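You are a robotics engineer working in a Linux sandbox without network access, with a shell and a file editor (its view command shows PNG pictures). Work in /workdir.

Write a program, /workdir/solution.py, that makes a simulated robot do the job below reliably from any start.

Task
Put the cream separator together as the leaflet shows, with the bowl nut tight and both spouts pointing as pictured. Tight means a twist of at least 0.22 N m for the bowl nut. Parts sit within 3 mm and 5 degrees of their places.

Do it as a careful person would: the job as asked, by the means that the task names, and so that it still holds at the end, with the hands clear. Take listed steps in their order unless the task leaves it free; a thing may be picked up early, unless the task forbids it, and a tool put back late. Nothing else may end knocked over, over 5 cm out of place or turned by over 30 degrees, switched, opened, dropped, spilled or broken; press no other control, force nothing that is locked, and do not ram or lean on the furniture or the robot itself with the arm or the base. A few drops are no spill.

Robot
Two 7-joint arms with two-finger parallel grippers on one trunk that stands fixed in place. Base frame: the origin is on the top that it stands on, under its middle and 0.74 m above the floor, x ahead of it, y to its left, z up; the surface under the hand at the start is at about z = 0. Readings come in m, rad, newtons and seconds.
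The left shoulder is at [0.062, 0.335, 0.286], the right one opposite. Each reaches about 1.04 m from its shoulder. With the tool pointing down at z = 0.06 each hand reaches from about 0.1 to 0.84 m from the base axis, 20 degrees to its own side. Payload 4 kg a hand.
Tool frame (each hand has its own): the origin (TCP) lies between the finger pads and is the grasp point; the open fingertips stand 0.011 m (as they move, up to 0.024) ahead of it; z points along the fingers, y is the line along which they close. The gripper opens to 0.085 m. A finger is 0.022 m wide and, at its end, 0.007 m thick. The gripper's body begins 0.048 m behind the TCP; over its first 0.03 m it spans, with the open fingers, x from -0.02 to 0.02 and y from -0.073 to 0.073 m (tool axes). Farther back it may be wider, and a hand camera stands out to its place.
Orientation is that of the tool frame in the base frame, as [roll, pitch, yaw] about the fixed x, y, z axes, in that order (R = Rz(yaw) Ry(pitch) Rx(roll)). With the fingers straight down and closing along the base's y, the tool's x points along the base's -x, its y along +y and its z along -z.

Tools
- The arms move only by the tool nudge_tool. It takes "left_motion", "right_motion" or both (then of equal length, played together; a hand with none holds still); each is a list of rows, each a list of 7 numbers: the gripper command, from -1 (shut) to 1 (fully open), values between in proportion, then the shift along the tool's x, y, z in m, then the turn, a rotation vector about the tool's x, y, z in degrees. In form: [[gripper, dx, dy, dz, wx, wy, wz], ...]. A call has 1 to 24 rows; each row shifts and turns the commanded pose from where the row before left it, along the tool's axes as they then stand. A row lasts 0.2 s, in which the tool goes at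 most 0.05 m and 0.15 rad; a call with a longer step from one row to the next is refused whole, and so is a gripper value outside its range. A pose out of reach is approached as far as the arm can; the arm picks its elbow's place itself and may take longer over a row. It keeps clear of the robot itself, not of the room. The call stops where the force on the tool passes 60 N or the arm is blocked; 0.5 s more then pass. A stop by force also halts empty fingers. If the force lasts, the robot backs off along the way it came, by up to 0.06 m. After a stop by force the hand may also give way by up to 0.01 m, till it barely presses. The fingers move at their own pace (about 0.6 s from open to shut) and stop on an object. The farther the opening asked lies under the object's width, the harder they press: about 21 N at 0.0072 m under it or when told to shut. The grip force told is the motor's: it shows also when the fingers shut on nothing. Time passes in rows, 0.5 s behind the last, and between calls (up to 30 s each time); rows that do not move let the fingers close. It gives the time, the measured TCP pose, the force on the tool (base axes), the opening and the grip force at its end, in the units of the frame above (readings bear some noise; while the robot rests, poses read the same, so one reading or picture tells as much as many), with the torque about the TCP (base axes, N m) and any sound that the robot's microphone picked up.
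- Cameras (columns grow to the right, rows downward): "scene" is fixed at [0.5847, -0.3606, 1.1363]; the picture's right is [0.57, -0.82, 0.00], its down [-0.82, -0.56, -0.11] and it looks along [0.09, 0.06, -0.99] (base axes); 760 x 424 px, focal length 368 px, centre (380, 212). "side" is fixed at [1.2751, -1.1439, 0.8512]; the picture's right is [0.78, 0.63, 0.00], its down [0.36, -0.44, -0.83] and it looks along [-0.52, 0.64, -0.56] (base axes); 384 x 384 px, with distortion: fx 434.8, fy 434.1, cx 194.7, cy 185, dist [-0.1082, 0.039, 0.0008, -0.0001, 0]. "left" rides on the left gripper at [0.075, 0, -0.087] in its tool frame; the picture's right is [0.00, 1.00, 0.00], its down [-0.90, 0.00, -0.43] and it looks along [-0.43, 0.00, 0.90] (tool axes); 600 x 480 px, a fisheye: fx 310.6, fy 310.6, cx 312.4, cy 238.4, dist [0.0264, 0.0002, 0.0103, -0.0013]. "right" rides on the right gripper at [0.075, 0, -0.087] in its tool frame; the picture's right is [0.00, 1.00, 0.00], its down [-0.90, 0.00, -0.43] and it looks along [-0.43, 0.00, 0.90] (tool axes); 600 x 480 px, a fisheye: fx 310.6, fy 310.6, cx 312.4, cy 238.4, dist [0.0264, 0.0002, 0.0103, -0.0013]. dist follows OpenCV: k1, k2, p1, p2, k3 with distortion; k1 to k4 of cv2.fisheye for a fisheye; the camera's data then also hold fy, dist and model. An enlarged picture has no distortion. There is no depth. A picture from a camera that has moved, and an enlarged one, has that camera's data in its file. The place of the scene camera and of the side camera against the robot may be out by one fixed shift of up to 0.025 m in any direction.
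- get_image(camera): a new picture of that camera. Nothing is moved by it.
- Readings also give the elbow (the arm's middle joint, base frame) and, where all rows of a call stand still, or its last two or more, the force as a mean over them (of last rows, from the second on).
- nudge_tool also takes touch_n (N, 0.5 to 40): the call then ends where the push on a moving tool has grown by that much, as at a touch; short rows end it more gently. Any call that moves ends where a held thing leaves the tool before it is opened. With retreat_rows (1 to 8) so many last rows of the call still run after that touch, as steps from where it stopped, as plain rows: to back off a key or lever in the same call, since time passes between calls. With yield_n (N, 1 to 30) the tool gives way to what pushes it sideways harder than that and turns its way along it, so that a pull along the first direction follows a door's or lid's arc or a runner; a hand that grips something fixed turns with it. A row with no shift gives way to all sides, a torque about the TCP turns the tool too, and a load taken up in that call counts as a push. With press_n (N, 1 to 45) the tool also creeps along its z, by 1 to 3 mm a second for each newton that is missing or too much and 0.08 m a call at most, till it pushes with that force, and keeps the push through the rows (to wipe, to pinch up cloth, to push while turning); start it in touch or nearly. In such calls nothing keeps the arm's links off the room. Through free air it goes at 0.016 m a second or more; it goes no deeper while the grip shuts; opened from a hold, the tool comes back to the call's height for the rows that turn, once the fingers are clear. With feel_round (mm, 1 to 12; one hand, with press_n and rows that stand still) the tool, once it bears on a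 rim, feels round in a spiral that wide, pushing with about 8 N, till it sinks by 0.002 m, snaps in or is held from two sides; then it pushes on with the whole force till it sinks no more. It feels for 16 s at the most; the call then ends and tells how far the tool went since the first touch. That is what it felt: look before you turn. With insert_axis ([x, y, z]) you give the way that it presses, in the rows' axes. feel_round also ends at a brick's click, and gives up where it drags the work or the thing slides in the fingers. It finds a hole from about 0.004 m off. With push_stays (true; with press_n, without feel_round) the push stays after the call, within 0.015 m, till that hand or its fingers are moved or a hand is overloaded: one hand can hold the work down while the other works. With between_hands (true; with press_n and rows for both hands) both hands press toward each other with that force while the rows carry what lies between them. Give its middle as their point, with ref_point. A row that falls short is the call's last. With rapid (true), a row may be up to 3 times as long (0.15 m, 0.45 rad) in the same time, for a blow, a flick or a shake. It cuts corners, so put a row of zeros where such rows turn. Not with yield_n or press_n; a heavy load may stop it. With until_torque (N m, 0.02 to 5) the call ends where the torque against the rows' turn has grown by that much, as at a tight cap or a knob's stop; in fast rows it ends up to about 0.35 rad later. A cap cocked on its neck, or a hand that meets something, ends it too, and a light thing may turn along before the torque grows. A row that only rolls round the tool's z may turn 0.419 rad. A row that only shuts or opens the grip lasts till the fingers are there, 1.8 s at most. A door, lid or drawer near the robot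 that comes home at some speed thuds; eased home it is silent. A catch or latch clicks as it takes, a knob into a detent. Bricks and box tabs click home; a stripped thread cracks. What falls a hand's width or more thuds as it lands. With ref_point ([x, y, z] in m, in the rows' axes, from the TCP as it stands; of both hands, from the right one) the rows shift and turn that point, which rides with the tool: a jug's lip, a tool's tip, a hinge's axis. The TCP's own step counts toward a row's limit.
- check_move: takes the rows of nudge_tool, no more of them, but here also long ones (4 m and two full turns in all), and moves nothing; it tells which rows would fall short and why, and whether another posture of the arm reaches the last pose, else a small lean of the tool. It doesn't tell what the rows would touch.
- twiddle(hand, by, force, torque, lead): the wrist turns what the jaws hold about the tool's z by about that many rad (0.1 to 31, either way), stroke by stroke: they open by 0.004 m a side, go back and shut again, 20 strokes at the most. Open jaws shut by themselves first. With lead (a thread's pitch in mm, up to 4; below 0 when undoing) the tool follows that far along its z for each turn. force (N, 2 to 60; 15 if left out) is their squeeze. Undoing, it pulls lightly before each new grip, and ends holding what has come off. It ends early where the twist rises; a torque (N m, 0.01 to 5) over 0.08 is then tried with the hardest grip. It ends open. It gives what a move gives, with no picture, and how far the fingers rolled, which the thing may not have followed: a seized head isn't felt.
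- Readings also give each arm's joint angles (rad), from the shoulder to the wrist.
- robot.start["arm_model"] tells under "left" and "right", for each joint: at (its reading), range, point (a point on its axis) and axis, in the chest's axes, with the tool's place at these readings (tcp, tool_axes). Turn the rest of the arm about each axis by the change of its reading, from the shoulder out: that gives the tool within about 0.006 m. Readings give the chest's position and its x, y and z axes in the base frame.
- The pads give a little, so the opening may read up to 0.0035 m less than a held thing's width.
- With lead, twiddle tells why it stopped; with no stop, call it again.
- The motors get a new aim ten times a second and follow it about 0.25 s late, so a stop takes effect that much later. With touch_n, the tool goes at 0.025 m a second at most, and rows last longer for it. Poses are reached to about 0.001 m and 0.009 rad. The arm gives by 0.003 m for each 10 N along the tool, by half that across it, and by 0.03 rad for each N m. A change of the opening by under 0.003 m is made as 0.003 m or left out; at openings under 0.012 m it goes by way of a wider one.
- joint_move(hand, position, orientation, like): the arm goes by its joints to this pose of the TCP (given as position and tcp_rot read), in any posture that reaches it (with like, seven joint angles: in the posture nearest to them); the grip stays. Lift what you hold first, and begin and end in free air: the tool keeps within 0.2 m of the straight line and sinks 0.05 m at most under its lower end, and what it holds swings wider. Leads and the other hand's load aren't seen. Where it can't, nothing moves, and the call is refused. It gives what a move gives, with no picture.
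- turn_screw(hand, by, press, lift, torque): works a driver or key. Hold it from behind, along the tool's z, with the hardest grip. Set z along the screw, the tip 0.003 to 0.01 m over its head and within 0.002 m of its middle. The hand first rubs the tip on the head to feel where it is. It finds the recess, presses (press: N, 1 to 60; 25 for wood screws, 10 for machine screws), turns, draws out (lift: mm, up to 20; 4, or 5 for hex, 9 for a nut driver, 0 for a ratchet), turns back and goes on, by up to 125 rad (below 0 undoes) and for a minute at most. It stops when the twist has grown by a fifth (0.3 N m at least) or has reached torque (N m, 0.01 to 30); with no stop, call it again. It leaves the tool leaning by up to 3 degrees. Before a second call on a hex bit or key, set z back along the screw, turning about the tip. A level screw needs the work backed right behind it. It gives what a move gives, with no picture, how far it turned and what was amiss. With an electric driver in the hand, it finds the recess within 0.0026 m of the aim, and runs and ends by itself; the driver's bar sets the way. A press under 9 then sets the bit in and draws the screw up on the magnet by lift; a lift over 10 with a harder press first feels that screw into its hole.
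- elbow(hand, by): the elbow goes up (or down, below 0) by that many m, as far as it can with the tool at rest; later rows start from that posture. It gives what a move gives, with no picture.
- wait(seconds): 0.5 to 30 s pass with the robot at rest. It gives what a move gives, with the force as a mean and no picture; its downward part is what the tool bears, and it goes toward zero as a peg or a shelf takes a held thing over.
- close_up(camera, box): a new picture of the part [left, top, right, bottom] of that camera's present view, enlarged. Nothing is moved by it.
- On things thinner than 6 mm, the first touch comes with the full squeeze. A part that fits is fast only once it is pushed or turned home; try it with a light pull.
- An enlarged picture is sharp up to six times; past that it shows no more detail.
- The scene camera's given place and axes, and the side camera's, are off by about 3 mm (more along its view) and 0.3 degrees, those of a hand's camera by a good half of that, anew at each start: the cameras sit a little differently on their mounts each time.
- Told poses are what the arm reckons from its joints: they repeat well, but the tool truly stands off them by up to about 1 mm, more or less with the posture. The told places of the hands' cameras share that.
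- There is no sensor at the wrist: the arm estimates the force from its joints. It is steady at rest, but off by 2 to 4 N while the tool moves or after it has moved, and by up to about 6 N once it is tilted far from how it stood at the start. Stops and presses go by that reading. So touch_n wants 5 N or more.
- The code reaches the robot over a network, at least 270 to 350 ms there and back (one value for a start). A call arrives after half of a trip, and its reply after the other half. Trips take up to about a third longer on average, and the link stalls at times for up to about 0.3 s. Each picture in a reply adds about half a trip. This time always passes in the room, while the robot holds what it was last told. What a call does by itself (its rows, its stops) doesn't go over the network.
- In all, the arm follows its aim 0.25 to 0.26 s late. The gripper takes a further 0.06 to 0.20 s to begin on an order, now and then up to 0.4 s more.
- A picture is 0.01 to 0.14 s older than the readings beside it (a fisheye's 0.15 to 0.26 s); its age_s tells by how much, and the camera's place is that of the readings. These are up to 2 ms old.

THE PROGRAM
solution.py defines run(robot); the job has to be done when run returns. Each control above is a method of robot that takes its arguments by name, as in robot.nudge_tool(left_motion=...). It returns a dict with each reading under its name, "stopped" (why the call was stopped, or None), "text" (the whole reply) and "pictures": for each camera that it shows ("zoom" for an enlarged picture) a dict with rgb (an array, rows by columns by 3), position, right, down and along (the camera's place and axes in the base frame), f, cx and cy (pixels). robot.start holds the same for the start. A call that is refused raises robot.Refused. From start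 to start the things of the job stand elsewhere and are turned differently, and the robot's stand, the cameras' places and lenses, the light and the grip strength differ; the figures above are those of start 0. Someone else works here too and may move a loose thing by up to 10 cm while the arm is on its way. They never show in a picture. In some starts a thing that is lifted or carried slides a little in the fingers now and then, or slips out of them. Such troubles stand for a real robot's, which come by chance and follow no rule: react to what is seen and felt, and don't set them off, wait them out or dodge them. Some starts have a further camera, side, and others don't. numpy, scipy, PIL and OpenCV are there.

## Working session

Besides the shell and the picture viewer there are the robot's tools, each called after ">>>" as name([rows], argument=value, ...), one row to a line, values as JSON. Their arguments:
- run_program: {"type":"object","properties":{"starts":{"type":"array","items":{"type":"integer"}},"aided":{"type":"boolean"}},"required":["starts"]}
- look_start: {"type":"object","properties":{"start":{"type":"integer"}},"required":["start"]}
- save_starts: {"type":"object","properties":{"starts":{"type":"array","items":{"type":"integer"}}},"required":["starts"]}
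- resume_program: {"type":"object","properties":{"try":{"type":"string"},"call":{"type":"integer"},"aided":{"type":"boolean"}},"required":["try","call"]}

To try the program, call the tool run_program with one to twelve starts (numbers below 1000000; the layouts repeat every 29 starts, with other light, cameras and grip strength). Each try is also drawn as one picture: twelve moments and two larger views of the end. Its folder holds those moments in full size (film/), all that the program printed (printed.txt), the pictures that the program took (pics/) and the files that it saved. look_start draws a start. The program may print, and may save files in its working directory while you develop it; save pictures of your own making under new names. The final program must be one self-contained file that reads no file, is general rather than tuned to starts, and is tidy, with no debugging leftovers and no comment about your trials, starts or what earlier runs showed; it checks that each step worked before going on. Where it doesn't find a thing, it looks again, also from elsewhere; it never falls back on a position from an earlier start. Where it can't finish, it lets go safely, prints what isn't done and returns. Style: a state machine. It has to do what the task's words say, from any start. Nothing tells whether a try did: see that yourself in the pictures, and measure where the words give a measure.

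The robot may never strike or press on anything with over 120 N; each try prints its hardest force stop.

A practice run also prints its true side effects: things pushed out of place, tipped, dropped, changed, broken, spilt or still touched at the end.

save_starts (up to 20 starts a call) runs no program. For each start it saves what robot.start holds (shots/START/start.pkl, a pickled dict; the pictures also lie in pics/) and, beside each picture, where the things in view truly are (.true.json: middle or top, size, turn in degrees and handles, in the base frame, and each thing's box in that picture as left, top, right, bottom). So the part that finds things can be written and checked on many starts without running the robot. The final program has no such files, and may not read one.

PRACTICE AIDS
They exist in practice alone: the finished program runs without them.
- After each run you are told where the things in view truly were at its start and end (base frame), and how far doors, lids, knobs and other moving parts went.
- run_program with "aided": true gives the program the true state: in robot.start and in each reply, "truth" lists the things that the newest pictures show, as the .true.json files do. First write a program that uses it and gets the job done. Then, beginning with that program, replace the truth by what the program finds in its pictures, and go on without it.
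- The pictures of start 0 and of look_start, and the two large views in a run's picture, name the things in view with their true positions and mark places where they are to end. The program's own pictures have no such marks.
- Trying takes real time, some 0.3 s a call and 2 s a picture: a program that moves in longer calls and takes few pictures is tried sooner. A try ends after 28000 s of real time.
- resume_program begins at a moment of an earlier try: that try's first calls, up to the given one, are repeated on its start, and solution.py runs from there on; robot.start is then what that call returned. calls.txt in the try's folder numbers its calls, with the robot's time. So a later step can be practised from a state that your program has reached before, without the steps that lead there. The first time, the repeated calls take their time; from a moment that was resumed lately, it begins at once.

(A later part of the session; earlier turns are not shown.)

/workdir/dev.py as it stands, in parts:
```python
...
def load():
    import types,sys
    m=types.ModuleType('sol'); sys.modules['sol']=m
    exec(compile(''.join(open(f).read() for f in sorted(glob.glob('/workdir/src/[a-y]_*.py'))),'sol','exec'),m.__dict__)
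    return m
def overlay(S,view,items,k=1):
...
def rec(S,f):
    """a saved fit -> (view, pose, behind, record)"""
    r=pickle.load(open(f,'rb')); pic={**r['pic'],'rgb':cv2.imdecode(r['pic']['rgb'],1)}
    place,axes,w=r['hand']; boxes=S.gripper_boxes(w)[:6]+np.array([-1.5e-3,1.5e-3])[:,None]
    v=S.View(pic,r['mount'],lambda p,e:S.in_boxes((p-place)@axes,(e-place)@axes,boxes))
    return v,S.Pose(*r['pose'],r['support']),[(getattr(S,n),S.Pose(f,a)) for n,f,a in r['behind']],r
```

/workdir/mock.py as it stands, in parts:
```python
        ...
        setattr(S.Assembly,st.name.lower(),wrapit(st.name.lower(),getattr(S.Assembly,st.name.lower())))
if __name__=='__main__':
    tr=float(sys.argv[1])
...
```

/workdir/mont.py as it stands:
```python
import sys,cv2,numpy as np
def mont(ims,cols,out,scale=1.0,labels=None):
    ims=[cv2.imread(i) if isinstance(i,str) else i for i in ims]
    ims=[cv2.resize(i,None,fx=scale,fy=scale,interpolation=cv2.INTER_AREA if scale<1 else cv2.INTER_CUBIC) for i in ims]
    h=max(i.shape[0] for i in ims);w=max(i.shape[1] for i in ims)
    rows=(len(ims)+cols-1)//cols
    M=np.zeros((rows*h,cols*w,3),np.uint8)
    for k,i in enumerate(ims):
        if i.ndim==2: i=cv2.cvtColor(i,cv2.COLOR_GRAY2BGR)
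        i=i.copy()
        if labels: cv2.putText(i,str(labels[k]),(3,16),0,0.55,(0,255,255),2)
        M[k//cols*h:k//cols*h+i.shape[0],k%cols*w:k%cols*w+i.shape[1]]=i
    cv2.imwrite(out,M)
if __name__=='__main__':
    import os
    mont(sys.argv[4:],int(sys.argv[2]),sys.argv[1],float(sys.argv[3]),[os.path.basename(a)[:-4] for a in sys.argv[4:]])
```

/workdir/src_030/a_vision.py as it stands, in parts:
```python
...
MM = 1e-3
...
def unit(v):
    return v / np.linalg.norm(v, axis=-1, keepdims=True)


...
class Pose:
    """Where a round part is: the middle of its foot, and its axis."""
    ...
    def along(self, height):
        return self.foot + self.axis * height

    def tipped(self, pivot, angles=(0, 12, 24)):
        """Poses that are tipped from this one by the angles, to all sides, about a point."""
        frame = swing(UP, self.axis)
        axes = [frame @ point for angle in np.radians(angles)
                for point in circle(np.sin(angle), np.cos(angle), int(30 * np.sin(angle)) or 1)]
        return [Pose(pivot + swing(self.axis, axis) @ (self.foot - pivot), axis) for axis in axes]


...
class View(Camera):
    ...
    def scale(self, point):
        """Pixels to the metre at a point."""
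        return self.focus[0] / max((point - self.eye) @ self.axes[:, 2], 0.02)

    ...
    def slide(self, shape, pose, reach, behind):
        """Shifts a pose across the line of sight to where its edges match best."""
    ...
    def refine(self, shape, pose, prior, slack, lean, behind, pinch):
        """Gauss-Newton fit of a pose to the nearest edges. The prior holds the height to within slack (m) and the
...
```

```bash
cd /workdir && python3 mont.py v/m.png 2 0.8 runs/031_start47/ov/068_measure_guide_1.jpg runs/031_start46/ov/*_measure_guide_1.jpg; grep -h "measure_guide" runs/031_start*/log.txt | awk '{print}' | grep -B0 "STAND" | head -0; for s in 41 42 43 44 45 46 47 48 49 50 51 52; do grep -B1 "carry(1) -> ALIGN" runs/031_start$s/log.txt | grep fit | cut -c1-110; done
```

```text
[68]   fit measure_guide STAND d [-0.4  1.  -0.4] at [ 539.9 -189.5   -0.4] tilt 0.4 0.88
[105]   fit measure_guide STAND d [-0.4  0.1  0.2] at [ 542.6 -190.7    0.6] tilt 0.1 0.74
[70]   fit measure_guide STAND d [-0.7 -0.5  0.1] at [ 542.  -189.6    1.2] tilt 0.3 0.94
[65]   fit measure_guide STAND d [-0.6  0.3 -0.1] at [ 542.7 -189.4    0.5] tilt 0.2 0.94
[81]   fit measure_guide STAND d [-0.9  0.  -0.4] at [ 541.7 -189.7   -0.3] tilt 0.4 0.54
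[65]   fit measure_guide STAND d [-0.5  0.3 -0. ] at [ 535.7 -187.4    0.6] tilt 0.5 0.92
[68]   fit measure_guide STAND d [-4.9 -0.9 -0.3] at [ 538.1 -190.8   -0.4] tilt 0.0 0.62
[68]   fit measure_guide STAND d [-0.2  0.8 -0.5] at [ 542.5 -189.1   -0.2] tilt 0.1 0.93
[69]   fit measure_guide STAND d [-1.   0.7  0. ] at [ 541.3 -190.2   -0.1] tilt 0.1 0.85
[69]   fit measure_guide STAND d [-1.1  0.7 -0.2] at [ 542.  -189.1    0.1] tilt 0.2 0.92
[66]   fit measure_guide STAND d [-0.3 -0.   0.1] at [ 547.5 -190.     0.2] tilt 0.3 0.92
[66]   fit measure_guide STAND d [ 0.1  0.1 -0.1] at [ 543.6 -189.1    0.2] tilt 0.3 0.94
```

View /workdir/v/m.png

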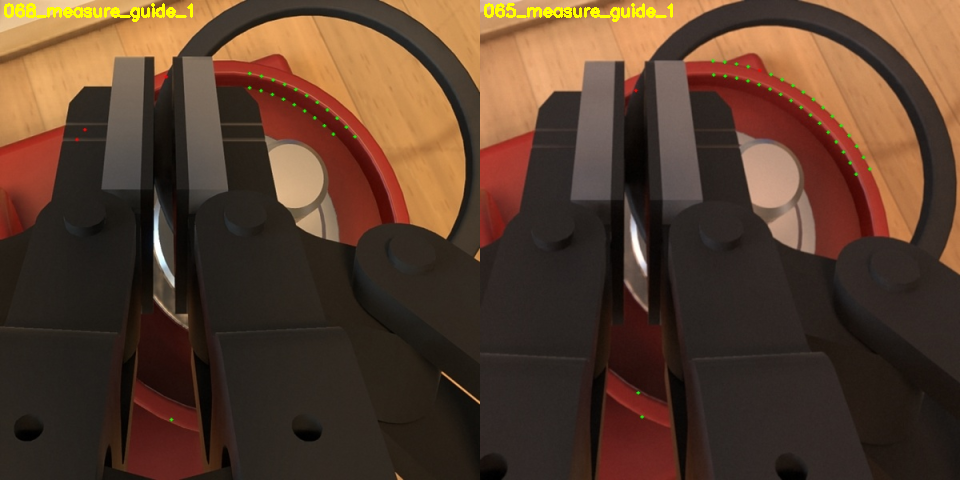

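```bash
cd /workdir && sed -n '/choose(8)/,/choose(9)/p' runs/031_start41/log.txt | cut -c1-150; sed -n '/choose(3)/,/choose(4)/p' runs/031_start41/log.txt | cut -c1-150
```

```text
[192] choose(8) -> LOCATE t=483
[194]   fit measure DISC d [ 1.8 -0.6  0.8] at [ 663.9 -645.2   23.7] tilt 0.1 0.94
[194]   fit measure DISC d [-0.4 -0.1  0.5] at [ 663.4 -645.2   23. ] tilt 0.2 0.94
[194] locate(8) -> APPROACH t=488 right 180 0 180.00
[197]   fit approach DISC d [ 0.3 -0.2  0.2] at [ 663.7 -645.4   22.7] tilt 0.1 0.96
[197] approach(8) -> PICK t=492
[199] pick(8) -> CARRY t=497 w 48.7 [-24  64  12  43 -11  74  32]
[202]   fit measure_guide STAND d [-0.3  0.1  0. ] at [ 539.9 -190.4    0.6] tilt 0.7 0.65
[202] carry(8) -> ALIGN t=503
[203]   fit measure_held DISC d [ 0.5 -0.6  2.4] at [ 541.7 -192.3  193.7] tilt 2.3 0.95
[204] align(8) -> INSERT t=506
[209]   touch [ 540.1 -190.7  130.9] [ 1.  -1.7  1.4]
[210]   press {'press_n': 10, 'feel_round': 3} [ 540.5 -189.4  129.6] [-3.11, -0.007, -0.034] [-3.0, -4.7, 9.4] right joints allow a turn about the to
[211]   touch [ 540.7 -189.5  130.9] [-1.2 -3.4  2.4]
[212] insert(8) -> CARRY t=539 [ 0.7  2.6 81.4] w 48.7
[214]   fit measure_guide STAND d [ 0.  -0.1 -0.3] at [ 540.  -190.5    0.3] tilt 0.6 0.68
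[214] carry(8) -> ALIGN t=541
[215]   fit measure_held DISC d [-0.2 -0.2  0. ] at [ 540.1 -190.8  193. ] tilt 0.5 0.97
[216] align(8) -> INSERT t=543
[219]   touch [ 541.  -190.3  140.5] [ 0.7 -0.2 -0.3]
[220]   STOP nudge_tool stopped in row 3 (right hand): it sank and bears again, or is held from two sides; the commanded pose is now the measured one
[220]   press {'press_n': 10, 'feel_round': 3} [ 541.  -190.4  130.9] [-3.112, -0.019, 0.0] [-0.5, -1.7, 1.8] right joints allow a turn about the tool
[221]   touch [ 541.2 -190.4  130.9] [-0.6 -1.3  1.8]
[222] insert(8) -> CARRY t=559 [ 1.  -0.3 82.1] w 48.7
[224]   fit measure_guide STAND d [-0.  -0.1  0. ] at [ 540.  -190.6    0.3] tilt 0.7 0.63
[224] carry(8) -> ALIGN t=560
[225]   fit measure_held DISC d [-0.   0.1 -0.3] at [ 539.9 -190.6  192.8] tilt 1.9 0.94
[226] align(8) -> INSERT t=563
[231]   touch [ 539.9 -190.4  130.8] [ 1.3 -1.5  2.1]
[232]   press {'press_n': 10, 'feel_round': 3} [ 541.7 -189.8  129.5] [-3.103, -0.047, -0.01] [-3.3, -0.4, 5.8] right joints allow a turn about the to
[233]   touch [ 541.6 -189.9  129.4] [-2.  -0.2  0.6]
[233] insert(8) -> RELEASE t=593 [2.  0.6 3.4] w 48.7
[235] release(8) -> VERIFY t=597 [ 21  29   8  88  -6  60 -10]
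[237]   fit verify DISC d [1.9 0.4 0.5] at [ 541.9 -190.2  110.7] tilt 0.3 0.81
[237] verify(8) -> CHOOSE t=599
[237] choose(9) -> LOCATE t=599
[98] choose(3) -> LOCATE t=280
[100]   fit measure DISC d [ 1.8 -0.6  0.4] at [ 579.6 -488.9   23.1] tilt 0.2 0.97
[100]   fit measure DISC d [-0.1 -0.   0.3] at [ 579.5 -488.9   22.8] tilt 0.1 0.98
[100] locate(3) -> APPROACH t=284 right 180 0 180.00
[104]   fit approach DISC d [ 0.4 -0.3  0.4] at [ 579.9 -489.2   22.9] tilt 0.2 0.93
[104] approach(3) -> PICK t=290
[106] pick(3) -> CARRY t=295 w 48.7 [-10  46  11  84 -10  51  25]
[108]   fit measure_guide STAND d [0.  0.1 0.2] at [ 540.2 -190.8    0.5] tilt 0.4 0.72
[108] carry(3) -> ALIGN t=299
[109]   fit measure_held DISC d [ 0.3 -0.8  3.5] at [ 541.  -191.7  192.2] tilt 3.4 0.94
[110] align(3) -> INSERT t=302
[113]   touch [ 539.7 -191.   116. ] [ 0.8 -1.7  1.7]
[113] insert(3) -> RELEASE t=312 [-0.3 -0.2  6.5] w 48.7
[115] release(3) -> VERIFY t=316 [21 30 11 86 -9 63 -8]
[117]   fit verify DISC d [-0.3  0.   0.1] at [ 539.9 -190.8   94.1] tilt 0.4 0.75
[117] verify(3) -> CHOOSE t=318
[117] choose(4) -> LOCATE t=318
```

```bash
cd /workdir && sed -n '/choose(1)/,/choose(2)/p' runs/031_start42/log.txt | grep -v fallen_s | cut -c1-170
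```

```text
[48] choose(1) -> LOCATE t=172
[50]   fit measure GASKET d [ 0.3 -0.5 -1.4] at [ 672.7 -333.6   22.1] tilt 0.7 0.76
[50]   fit measure GASKET d [ 0.3 -0.5 -1.4] at [ 672.7 -333.6   22.1] tilt 0.7 0.77
[50]   fit measure GASKET d [ 0.   0.1 -0.3] at [ 672.7 -333.6   22.2] tilt 0.3 0.78
[50] locate(1) -> APPROACH t=176 right 240 0 240.00
[53]   fit approach GASKET d [-0.3 -0.3 -0.7] at [ 672.5 -333.8   21.8] tilt 0.2 0.76
[53] approach(1) -> LOOSEN t=180
[57] loosen(1) -> LOCATE t=186
[59]   fit measure GASKET d [ -2.7  -8.1 -11.8] at [ 675.2 -344.7   10.2] tilt 12.1 0.44
[59]   fit measure GASKET d [-2.1 -4.9 -8.5] at [ 675.8 -341.5   13.5] tilt 21.4 0.46
[59] locate(1) -> APPROACH t=188 right 240 -1 250.00
[61]   touch [ 647.8 -336.4   50.1] [-1.4 -1.   1.7]
[62]   fit approach GASKET d [1.8 4.5 1.2] at [ 677.7 -337.    14.7] tilt 23.2 0.57
[63] approach(1) -> LOCATE t=196
[65]   fit measure GASKET d [0.3 0.1 0.7] at [ 676.1 -341.4   14.2] tilt 20.9 0.42
[65]   fit measure GASKET d [1.  1.8 2.8] at [ 676.8 -339.7   16.3] tilt 21.4 0.44
[65] locate(1) -> SEARCH t=200 right 240 -1 250.00
[67] search(1) -> CHOOSE t=206 DISTRIBUTOR 500,-487,10 DISC 585,-487,23 TANK 465,180,6 DISC 670,-489,23 DISC 670,-566,23 DISC 584,-565,23 DISC 583,-644,23 COPPER 586,-410
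[67] choose(1) -> LOCATE t=206
[69]   fit measure GASKET d [-10.9  -1.  -14.6] at [ 668.3 -338.7    5.5] tilt 2.8 0.49
[69]   fit measure GASKET d [-4.4 -1.3 -7.1] at [ 674.8 -339.    13. ] tilt 24.7 0.46
[69] locate(1) -> APPROACH t=215 right 270 1 250.00
[74]   touch [ 698.  -351.6   49.1] [-2.3 -0.5  2.3]
[74] approach(1) INTERRUPTED something is in the fingers' way [ 698.  -351.6   49.1] w 18.9 [-0.5  1.4 -0.5  0.7 -0.3  1.5  2. ]
[75] recover(1) -> CHOOSE t=226
[75] choose(1) -> LOCATE t=226
[77]   fit measure GASKET d [ 2.4 -0.7  0.5] at [ 670.7 -339.4    5.9] tilt 2.4 0.48
[77]   fit measure GASKET d [ 7.8 -0.8  8.1] at [ 676.1 -339.5   13.5] tilt 23.3 0.44
[77] locate(1) -> APPROACH t=229 right 240 1 250.00
[82]   touch [ 688.7 -364.2   48.6] [-2.4 -1.5  2.1]
[82] approach(1) INTERRUPTED something is in the fingers' way [ 688.7 -364.2   48.6] w 20.0 [-0.8  1.2 -0.7  1.4 -0.5  0.7  2. ]
[83] recover(1) -> CHOOSE t=240
[83] choose(1) -> LOCATE t=240
[85]   fit measure GASKET d [-0.3 -0.1 -0. ] at [ 670.4 -339.5    5.9] tilt 1.9 0.48
[85]   fit measure GASKET d [ 4.7 -2.2  6.6] at [ 675.4 -341.6   12.5] tilt 21.8 0.42
[85] locate(1) -> APPROACH t=244 right 270 1 250.00
[90]   touch [ 699.3 -352.5   48.9] [-1.2 -0.4  3. ]
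[90] approach(1) INTERRUPTED something is in the fingers' way [ 699.3 -352.5   48.9] w 19.6 [-0.5  1.4 -0.5  0.7 -0.3  1.5  2. ]
[92]   TEXT nudge_tool each, approached as far as the arm can: row 8 (row 8: joint 4, 6 at its end (1 is at the shoulder); short by 0.029 m and 0.0 rad) right joints allo
[93] recover(1) -> CHOOSE t=271
[93] choose(1) -> LOCATE t=271
[96]   fit measure GASKET d [-2.2 -4.1  1.2] at [ 668.3 -343.6    7.1] tilt 1.4 0.44
[96]   fit measure GASKET d [3.6 1.2 6.6] at [ 674.  -338.3   12.5] tilt 24.9 0.46
[96] locate(1) -> APPROACH t=279 right 240 -1 250.00
[101] approach(1) -> PICK t=289
[103] pick(1) -> CARRY t=292 w 4.8 [-48  63 -40  92 -31  34 114]
[105]   fit measure_guide STAND d [-0.4  0.1  0.2] at [ 542.6 -190.7    0.6] tilt 0.1 0.74
[105] carry(1) -> ALIGN t=297
[106]   fit measure_held GASKET d [-0.5  0.5 12.6] at [ 541.2 -190.5  190. ] tilt 20.9 0.97
[107] align(1) -> INSERT t=300
[112] insert(1) -> RELEASE t=309 [-0.9  0.6  7.9] w 4.8
[114] release(1) -> VERIFY t=313 [-39  36 -43 108 -33  41  97]
[116]   fit verify GASKET d [-0.6 -0.5 -1.6] at [ 542.  -191.2   81.4] tilt 2.3 0.88
[116] verify(1) -> CHOOSE t=316
[116] choose(2) -> LOCATE t=316
```

```bash
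cd /workdir && d=runs/031_start42/ov; python3 mont.py v/m.png 3 0.7 $d/050_measure_1.jpg $d/059_measure_1.jpg $d/059_measure_1b.jpg $d/062_approach_1.jpg $d/065_measure_1b.jpg $d/096_measure_1b.jpg; grep "fallen_s" runs/031_start42/log.txt | sort -k14 | awk '$NF>0.45' | cut -c1-140
```

```text
[67]   fit fallen_sightings GASKET d [  4.4  28.3 -17. ] at [ 580.2 -413.2    3. ] tilt 3.8 0.52
[67]   fit fallen_sightings GASKET d [3.4 3.8 0.1] at [ 679.2 -337.7   20.1] tilt 3.4 0.89
```

View /workdir/v/m.png

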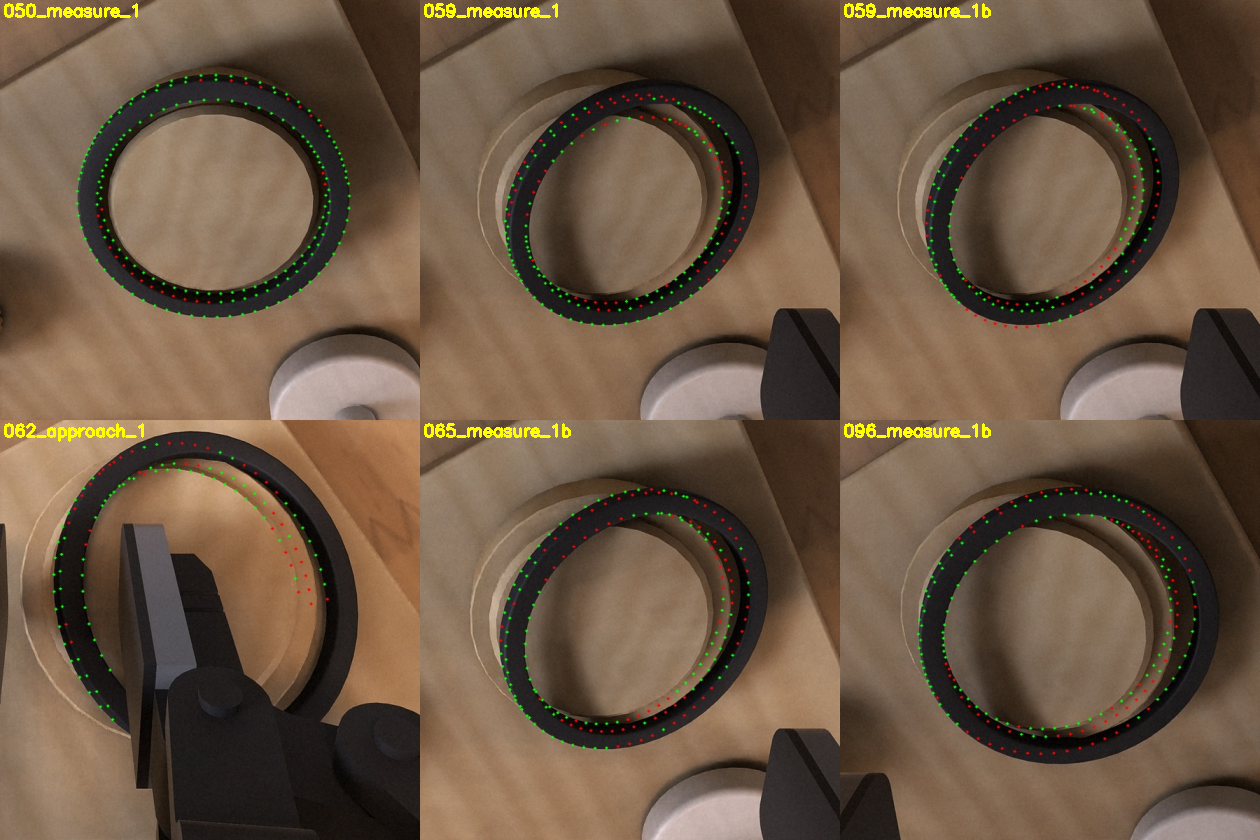

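```bash
cd /workdir && cat > t24.py <<'EOF'
from dev import *
import sys,time,os
from multiprocessing import Pool
S=load(); MM=1e-3
def cands(v,shape,guesses,reach,depth,behind=()):
    out=[]
    for g in guesses:
        middle=g.along(shape.rings[:,1].mean()); dist=np.linalg.norm(middle-v.eye)
        pitch=3.0*dist/(shape.rings[:,0].max()*v.scale(middle)); n=int(depth/pitch+.5)
        out.append([(*v.slide(shape,S.replace(g,foot=g.foot+k*pitch*S.unit(middle-v.eye)),reach,behind),g) for k in range(-n,n+1)])
    return out
def best(v,sh,cs,slack=5*MM,lean=10.):
    return max((v.refine(sh,p,g,slack,lean,(),None) for _,p,g in cs),key=lambda p:p.support)
def one(f):
    v,pose,beh,r=rec(S,f); sh=getattr(S,r['shape']); g=S.Pose(*r['guesses'][0])
    res={}; t=time.time()
    c=cands(v,sh,g.tipped(g.foot),12*MM,12*MM); flat=sorted(sum(c,[]),key=lambda t:-t[0]); per=sorted([max(x,key=lambda t:t[0]) for x in c],key=lambda t:-t[0])
    t0=time.time()-t
    res['top3']=best(v,sh,flat[:3]); res['top10']=best(v,sh,flat[:10]); res['per8']=best(v,sh,per[:8])
    c2=cands(v,sh,g.tipped(g.foot,(0,7,14,21,28)),12*MM,0); res['d0_8']=best(v,sh,sorted(sum(c2,[]),key=lambda t:-t[0])[:8])
    return f,res,t0
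if __name__=='__main__':
    fs=[f for b in ('029','031') for f in sorted(glob.glob(f'runs/{b}_start*/ov/*_measure_1.pkl'))]
    out=Pool(2).map(one,fs); print(len(fs),np.mean([o[2] for o in out]))
    for f,res,t in out:
        s=[p.support for p in res.values()]
        if max(s)-min(s)>0.08 or max(s)<0.65: print(f[5:-14],' | '.join('%s %.2f z%.0f t%.0f'%(k,p.support,p.foot[2]*1e3,p.tilt) for k,p in res.items()))
EOF
time python3 t24.py
```

```text
56 0.7936768361500331
029_start29/ov/054 top3 0.77 z21 t22 | top10 0.77 z21 t22 | per8 0.55 z21 t20 | d0_8 0.55 z21 t20
029_start32/ov/052 top3 0.45 z27 t21 | top10 0.82 z21 t18 | per8 0.45 z10 t13 | d0_8 0.41 z19 t21
029_start32/ov/077 top3 0.35 z17 t3 | top10 0.36 z10 t9 | per8 0.36 z10 t9 | d0_8 0.36 z23 t7
029_start34/ov/051 top3 0.83 z22 t15 | top10 0.83 z22 t15 | per8 0.62 z22 t13 | d0_8 0.61 z22 t13
029_start35/ov/050 top3 0.48 z19 t21 | top10 0.77 z21 t18 | per8 0.47 z19 t20 | d0_8 0.48 z19 t21
031_start42/ov/059 top3 0.46 z13 t21 | top10 0.54 z22 t19 | per8 0.46 z20 t20 | d0_8 0.61 z22 t15
031_start42/ov/065 top3 0.44 z14 t21 | top10 0.48 z12 t12 | per8 0.51 z8 t4 | d0_8 0.44 z14 t21
031_start42/ov/069 top3 0.46 z11 t25 | top10 0.48 z18 t22 | per8 0.46 z11 t25 | d0_8 0.50 z19 t12
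031_start42/ov/077 top3 0.45 z14 t23 | top10 0.48 z19 t22 | per8 0.48 z6 t3 | d0_8 0.45 z8 t19
031_start42/ov/085 top3 0.43 z14 t24 | top10 0.44 z9 t13 | per8 0.48 z6 t2 | d0_8 0.49 z10 t14
031_start42/ov/096 top3 0.49 z12 t26 | top10 0.50 z7 t13 | per8 0.49 z12 t26 | d0_8 0.44 z7 t15
real	0m45.916s
user	1m29.762s
sys	0m0.410s
```

```bash
cd /workdir && cat > t25.py <<'EOF'
from t24 import *
def one(f):
    v,pose,beh,r=rec(S,f); sh=S.GASKET; g=S.Pose(np.array([679.2,-337.7,22])*MM)
    c=cands(v,sh,g.tipped(g.foot,(0,4,8,12,16,20,24,28)),6*MM,3*MM); flat=sorted(sum(c,[]),key=lambda t:-t[0])
    ps=[(v.refine(sh,p,q,5*MM,10.,(),None),i,s,p) for i,(s,p,q) in enumerate(flat[:60])]
    ps.sort(key=lambda t:-t[0].support)
    p=ps[0][0]
    print(f[5:-14],len(flat),'top slide %.2f'%flat[0][0],[('%.2f'%p.support,i,'%.2f'%s) for p,i,s,_ in ps[:5]],p.foot*1e3,p.axis,p.tilt, 'slide at best %.2f'%v.slide(sh,p,2*MM,())[0], v.scale(p.foot))
    return overlay(S,v,[(sh,p)])
fs=[f'runs/031_start42/ov/{n}_measure_1.pkl' for n in ('059','065','069','096')]
ims=Pool(2).map(one,fs)
cv2.imwrite('v/m.png',np.vstack([np.hstack([cv2.resize(i,(560,560)) for i in ims[k:k+2]]) for k in (0,2)]))
EOF
python3 t25.py
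```

```text
031_start42/ov/059 171 top slide 0.67 [('0.83', 0, '0.67'), ('0.83', 1, '0.64'), ('0.83', 3, '0.62'), ('0.64', 2, '0.63'), ('0.56', 4, '0.61')] [ 678.56 -337.72   21.77] [ 0.23 -0.16  0.96] 16.471873076142614 slide at best 0.75 6248.9185670953375
031_start42/ov/096 171 top slide 0.71 [('0.85', 11, '0.55'), ('0.84', 0, '0.71'), ('0.84', 1, '0.68'), ('0.84', 2, '0.66'), ('0.84', 3, '0.63')] [ 678.72 -337.68   21.94] [ 0.22 -0.17  0.96] 16.241179199981445 slide at best 0.76 6931.565761881103
031_start42/ov/065 171 top slide 0.68 [('0.84', 0, '0.68'), ('0.84', 1, '0.63'), ('0.84', 2, '0.63'), ('0.63', 3, '0.62'), ('0.54', 4, '0.60')] [ 678.67 -337.89   21.88] [ 0.23 -0.16  0.96] 16.476164476779346 slide at best 0.76 6604.223822259698
031_start42/ov/069 171 top slide 0.71 [('0.84', 0, '0.71'), ('0.84', 1, '0.68'), ('0.84', 2, '0.68'), ('0.84', 3, '0.66'), ('0.84', 14, '0.56')] [ 678.84 -337.78   22.  ] [ 0.23 -0.17  0.96] 16.83273296389552 slide at best 0.77 6348.695083195071
```

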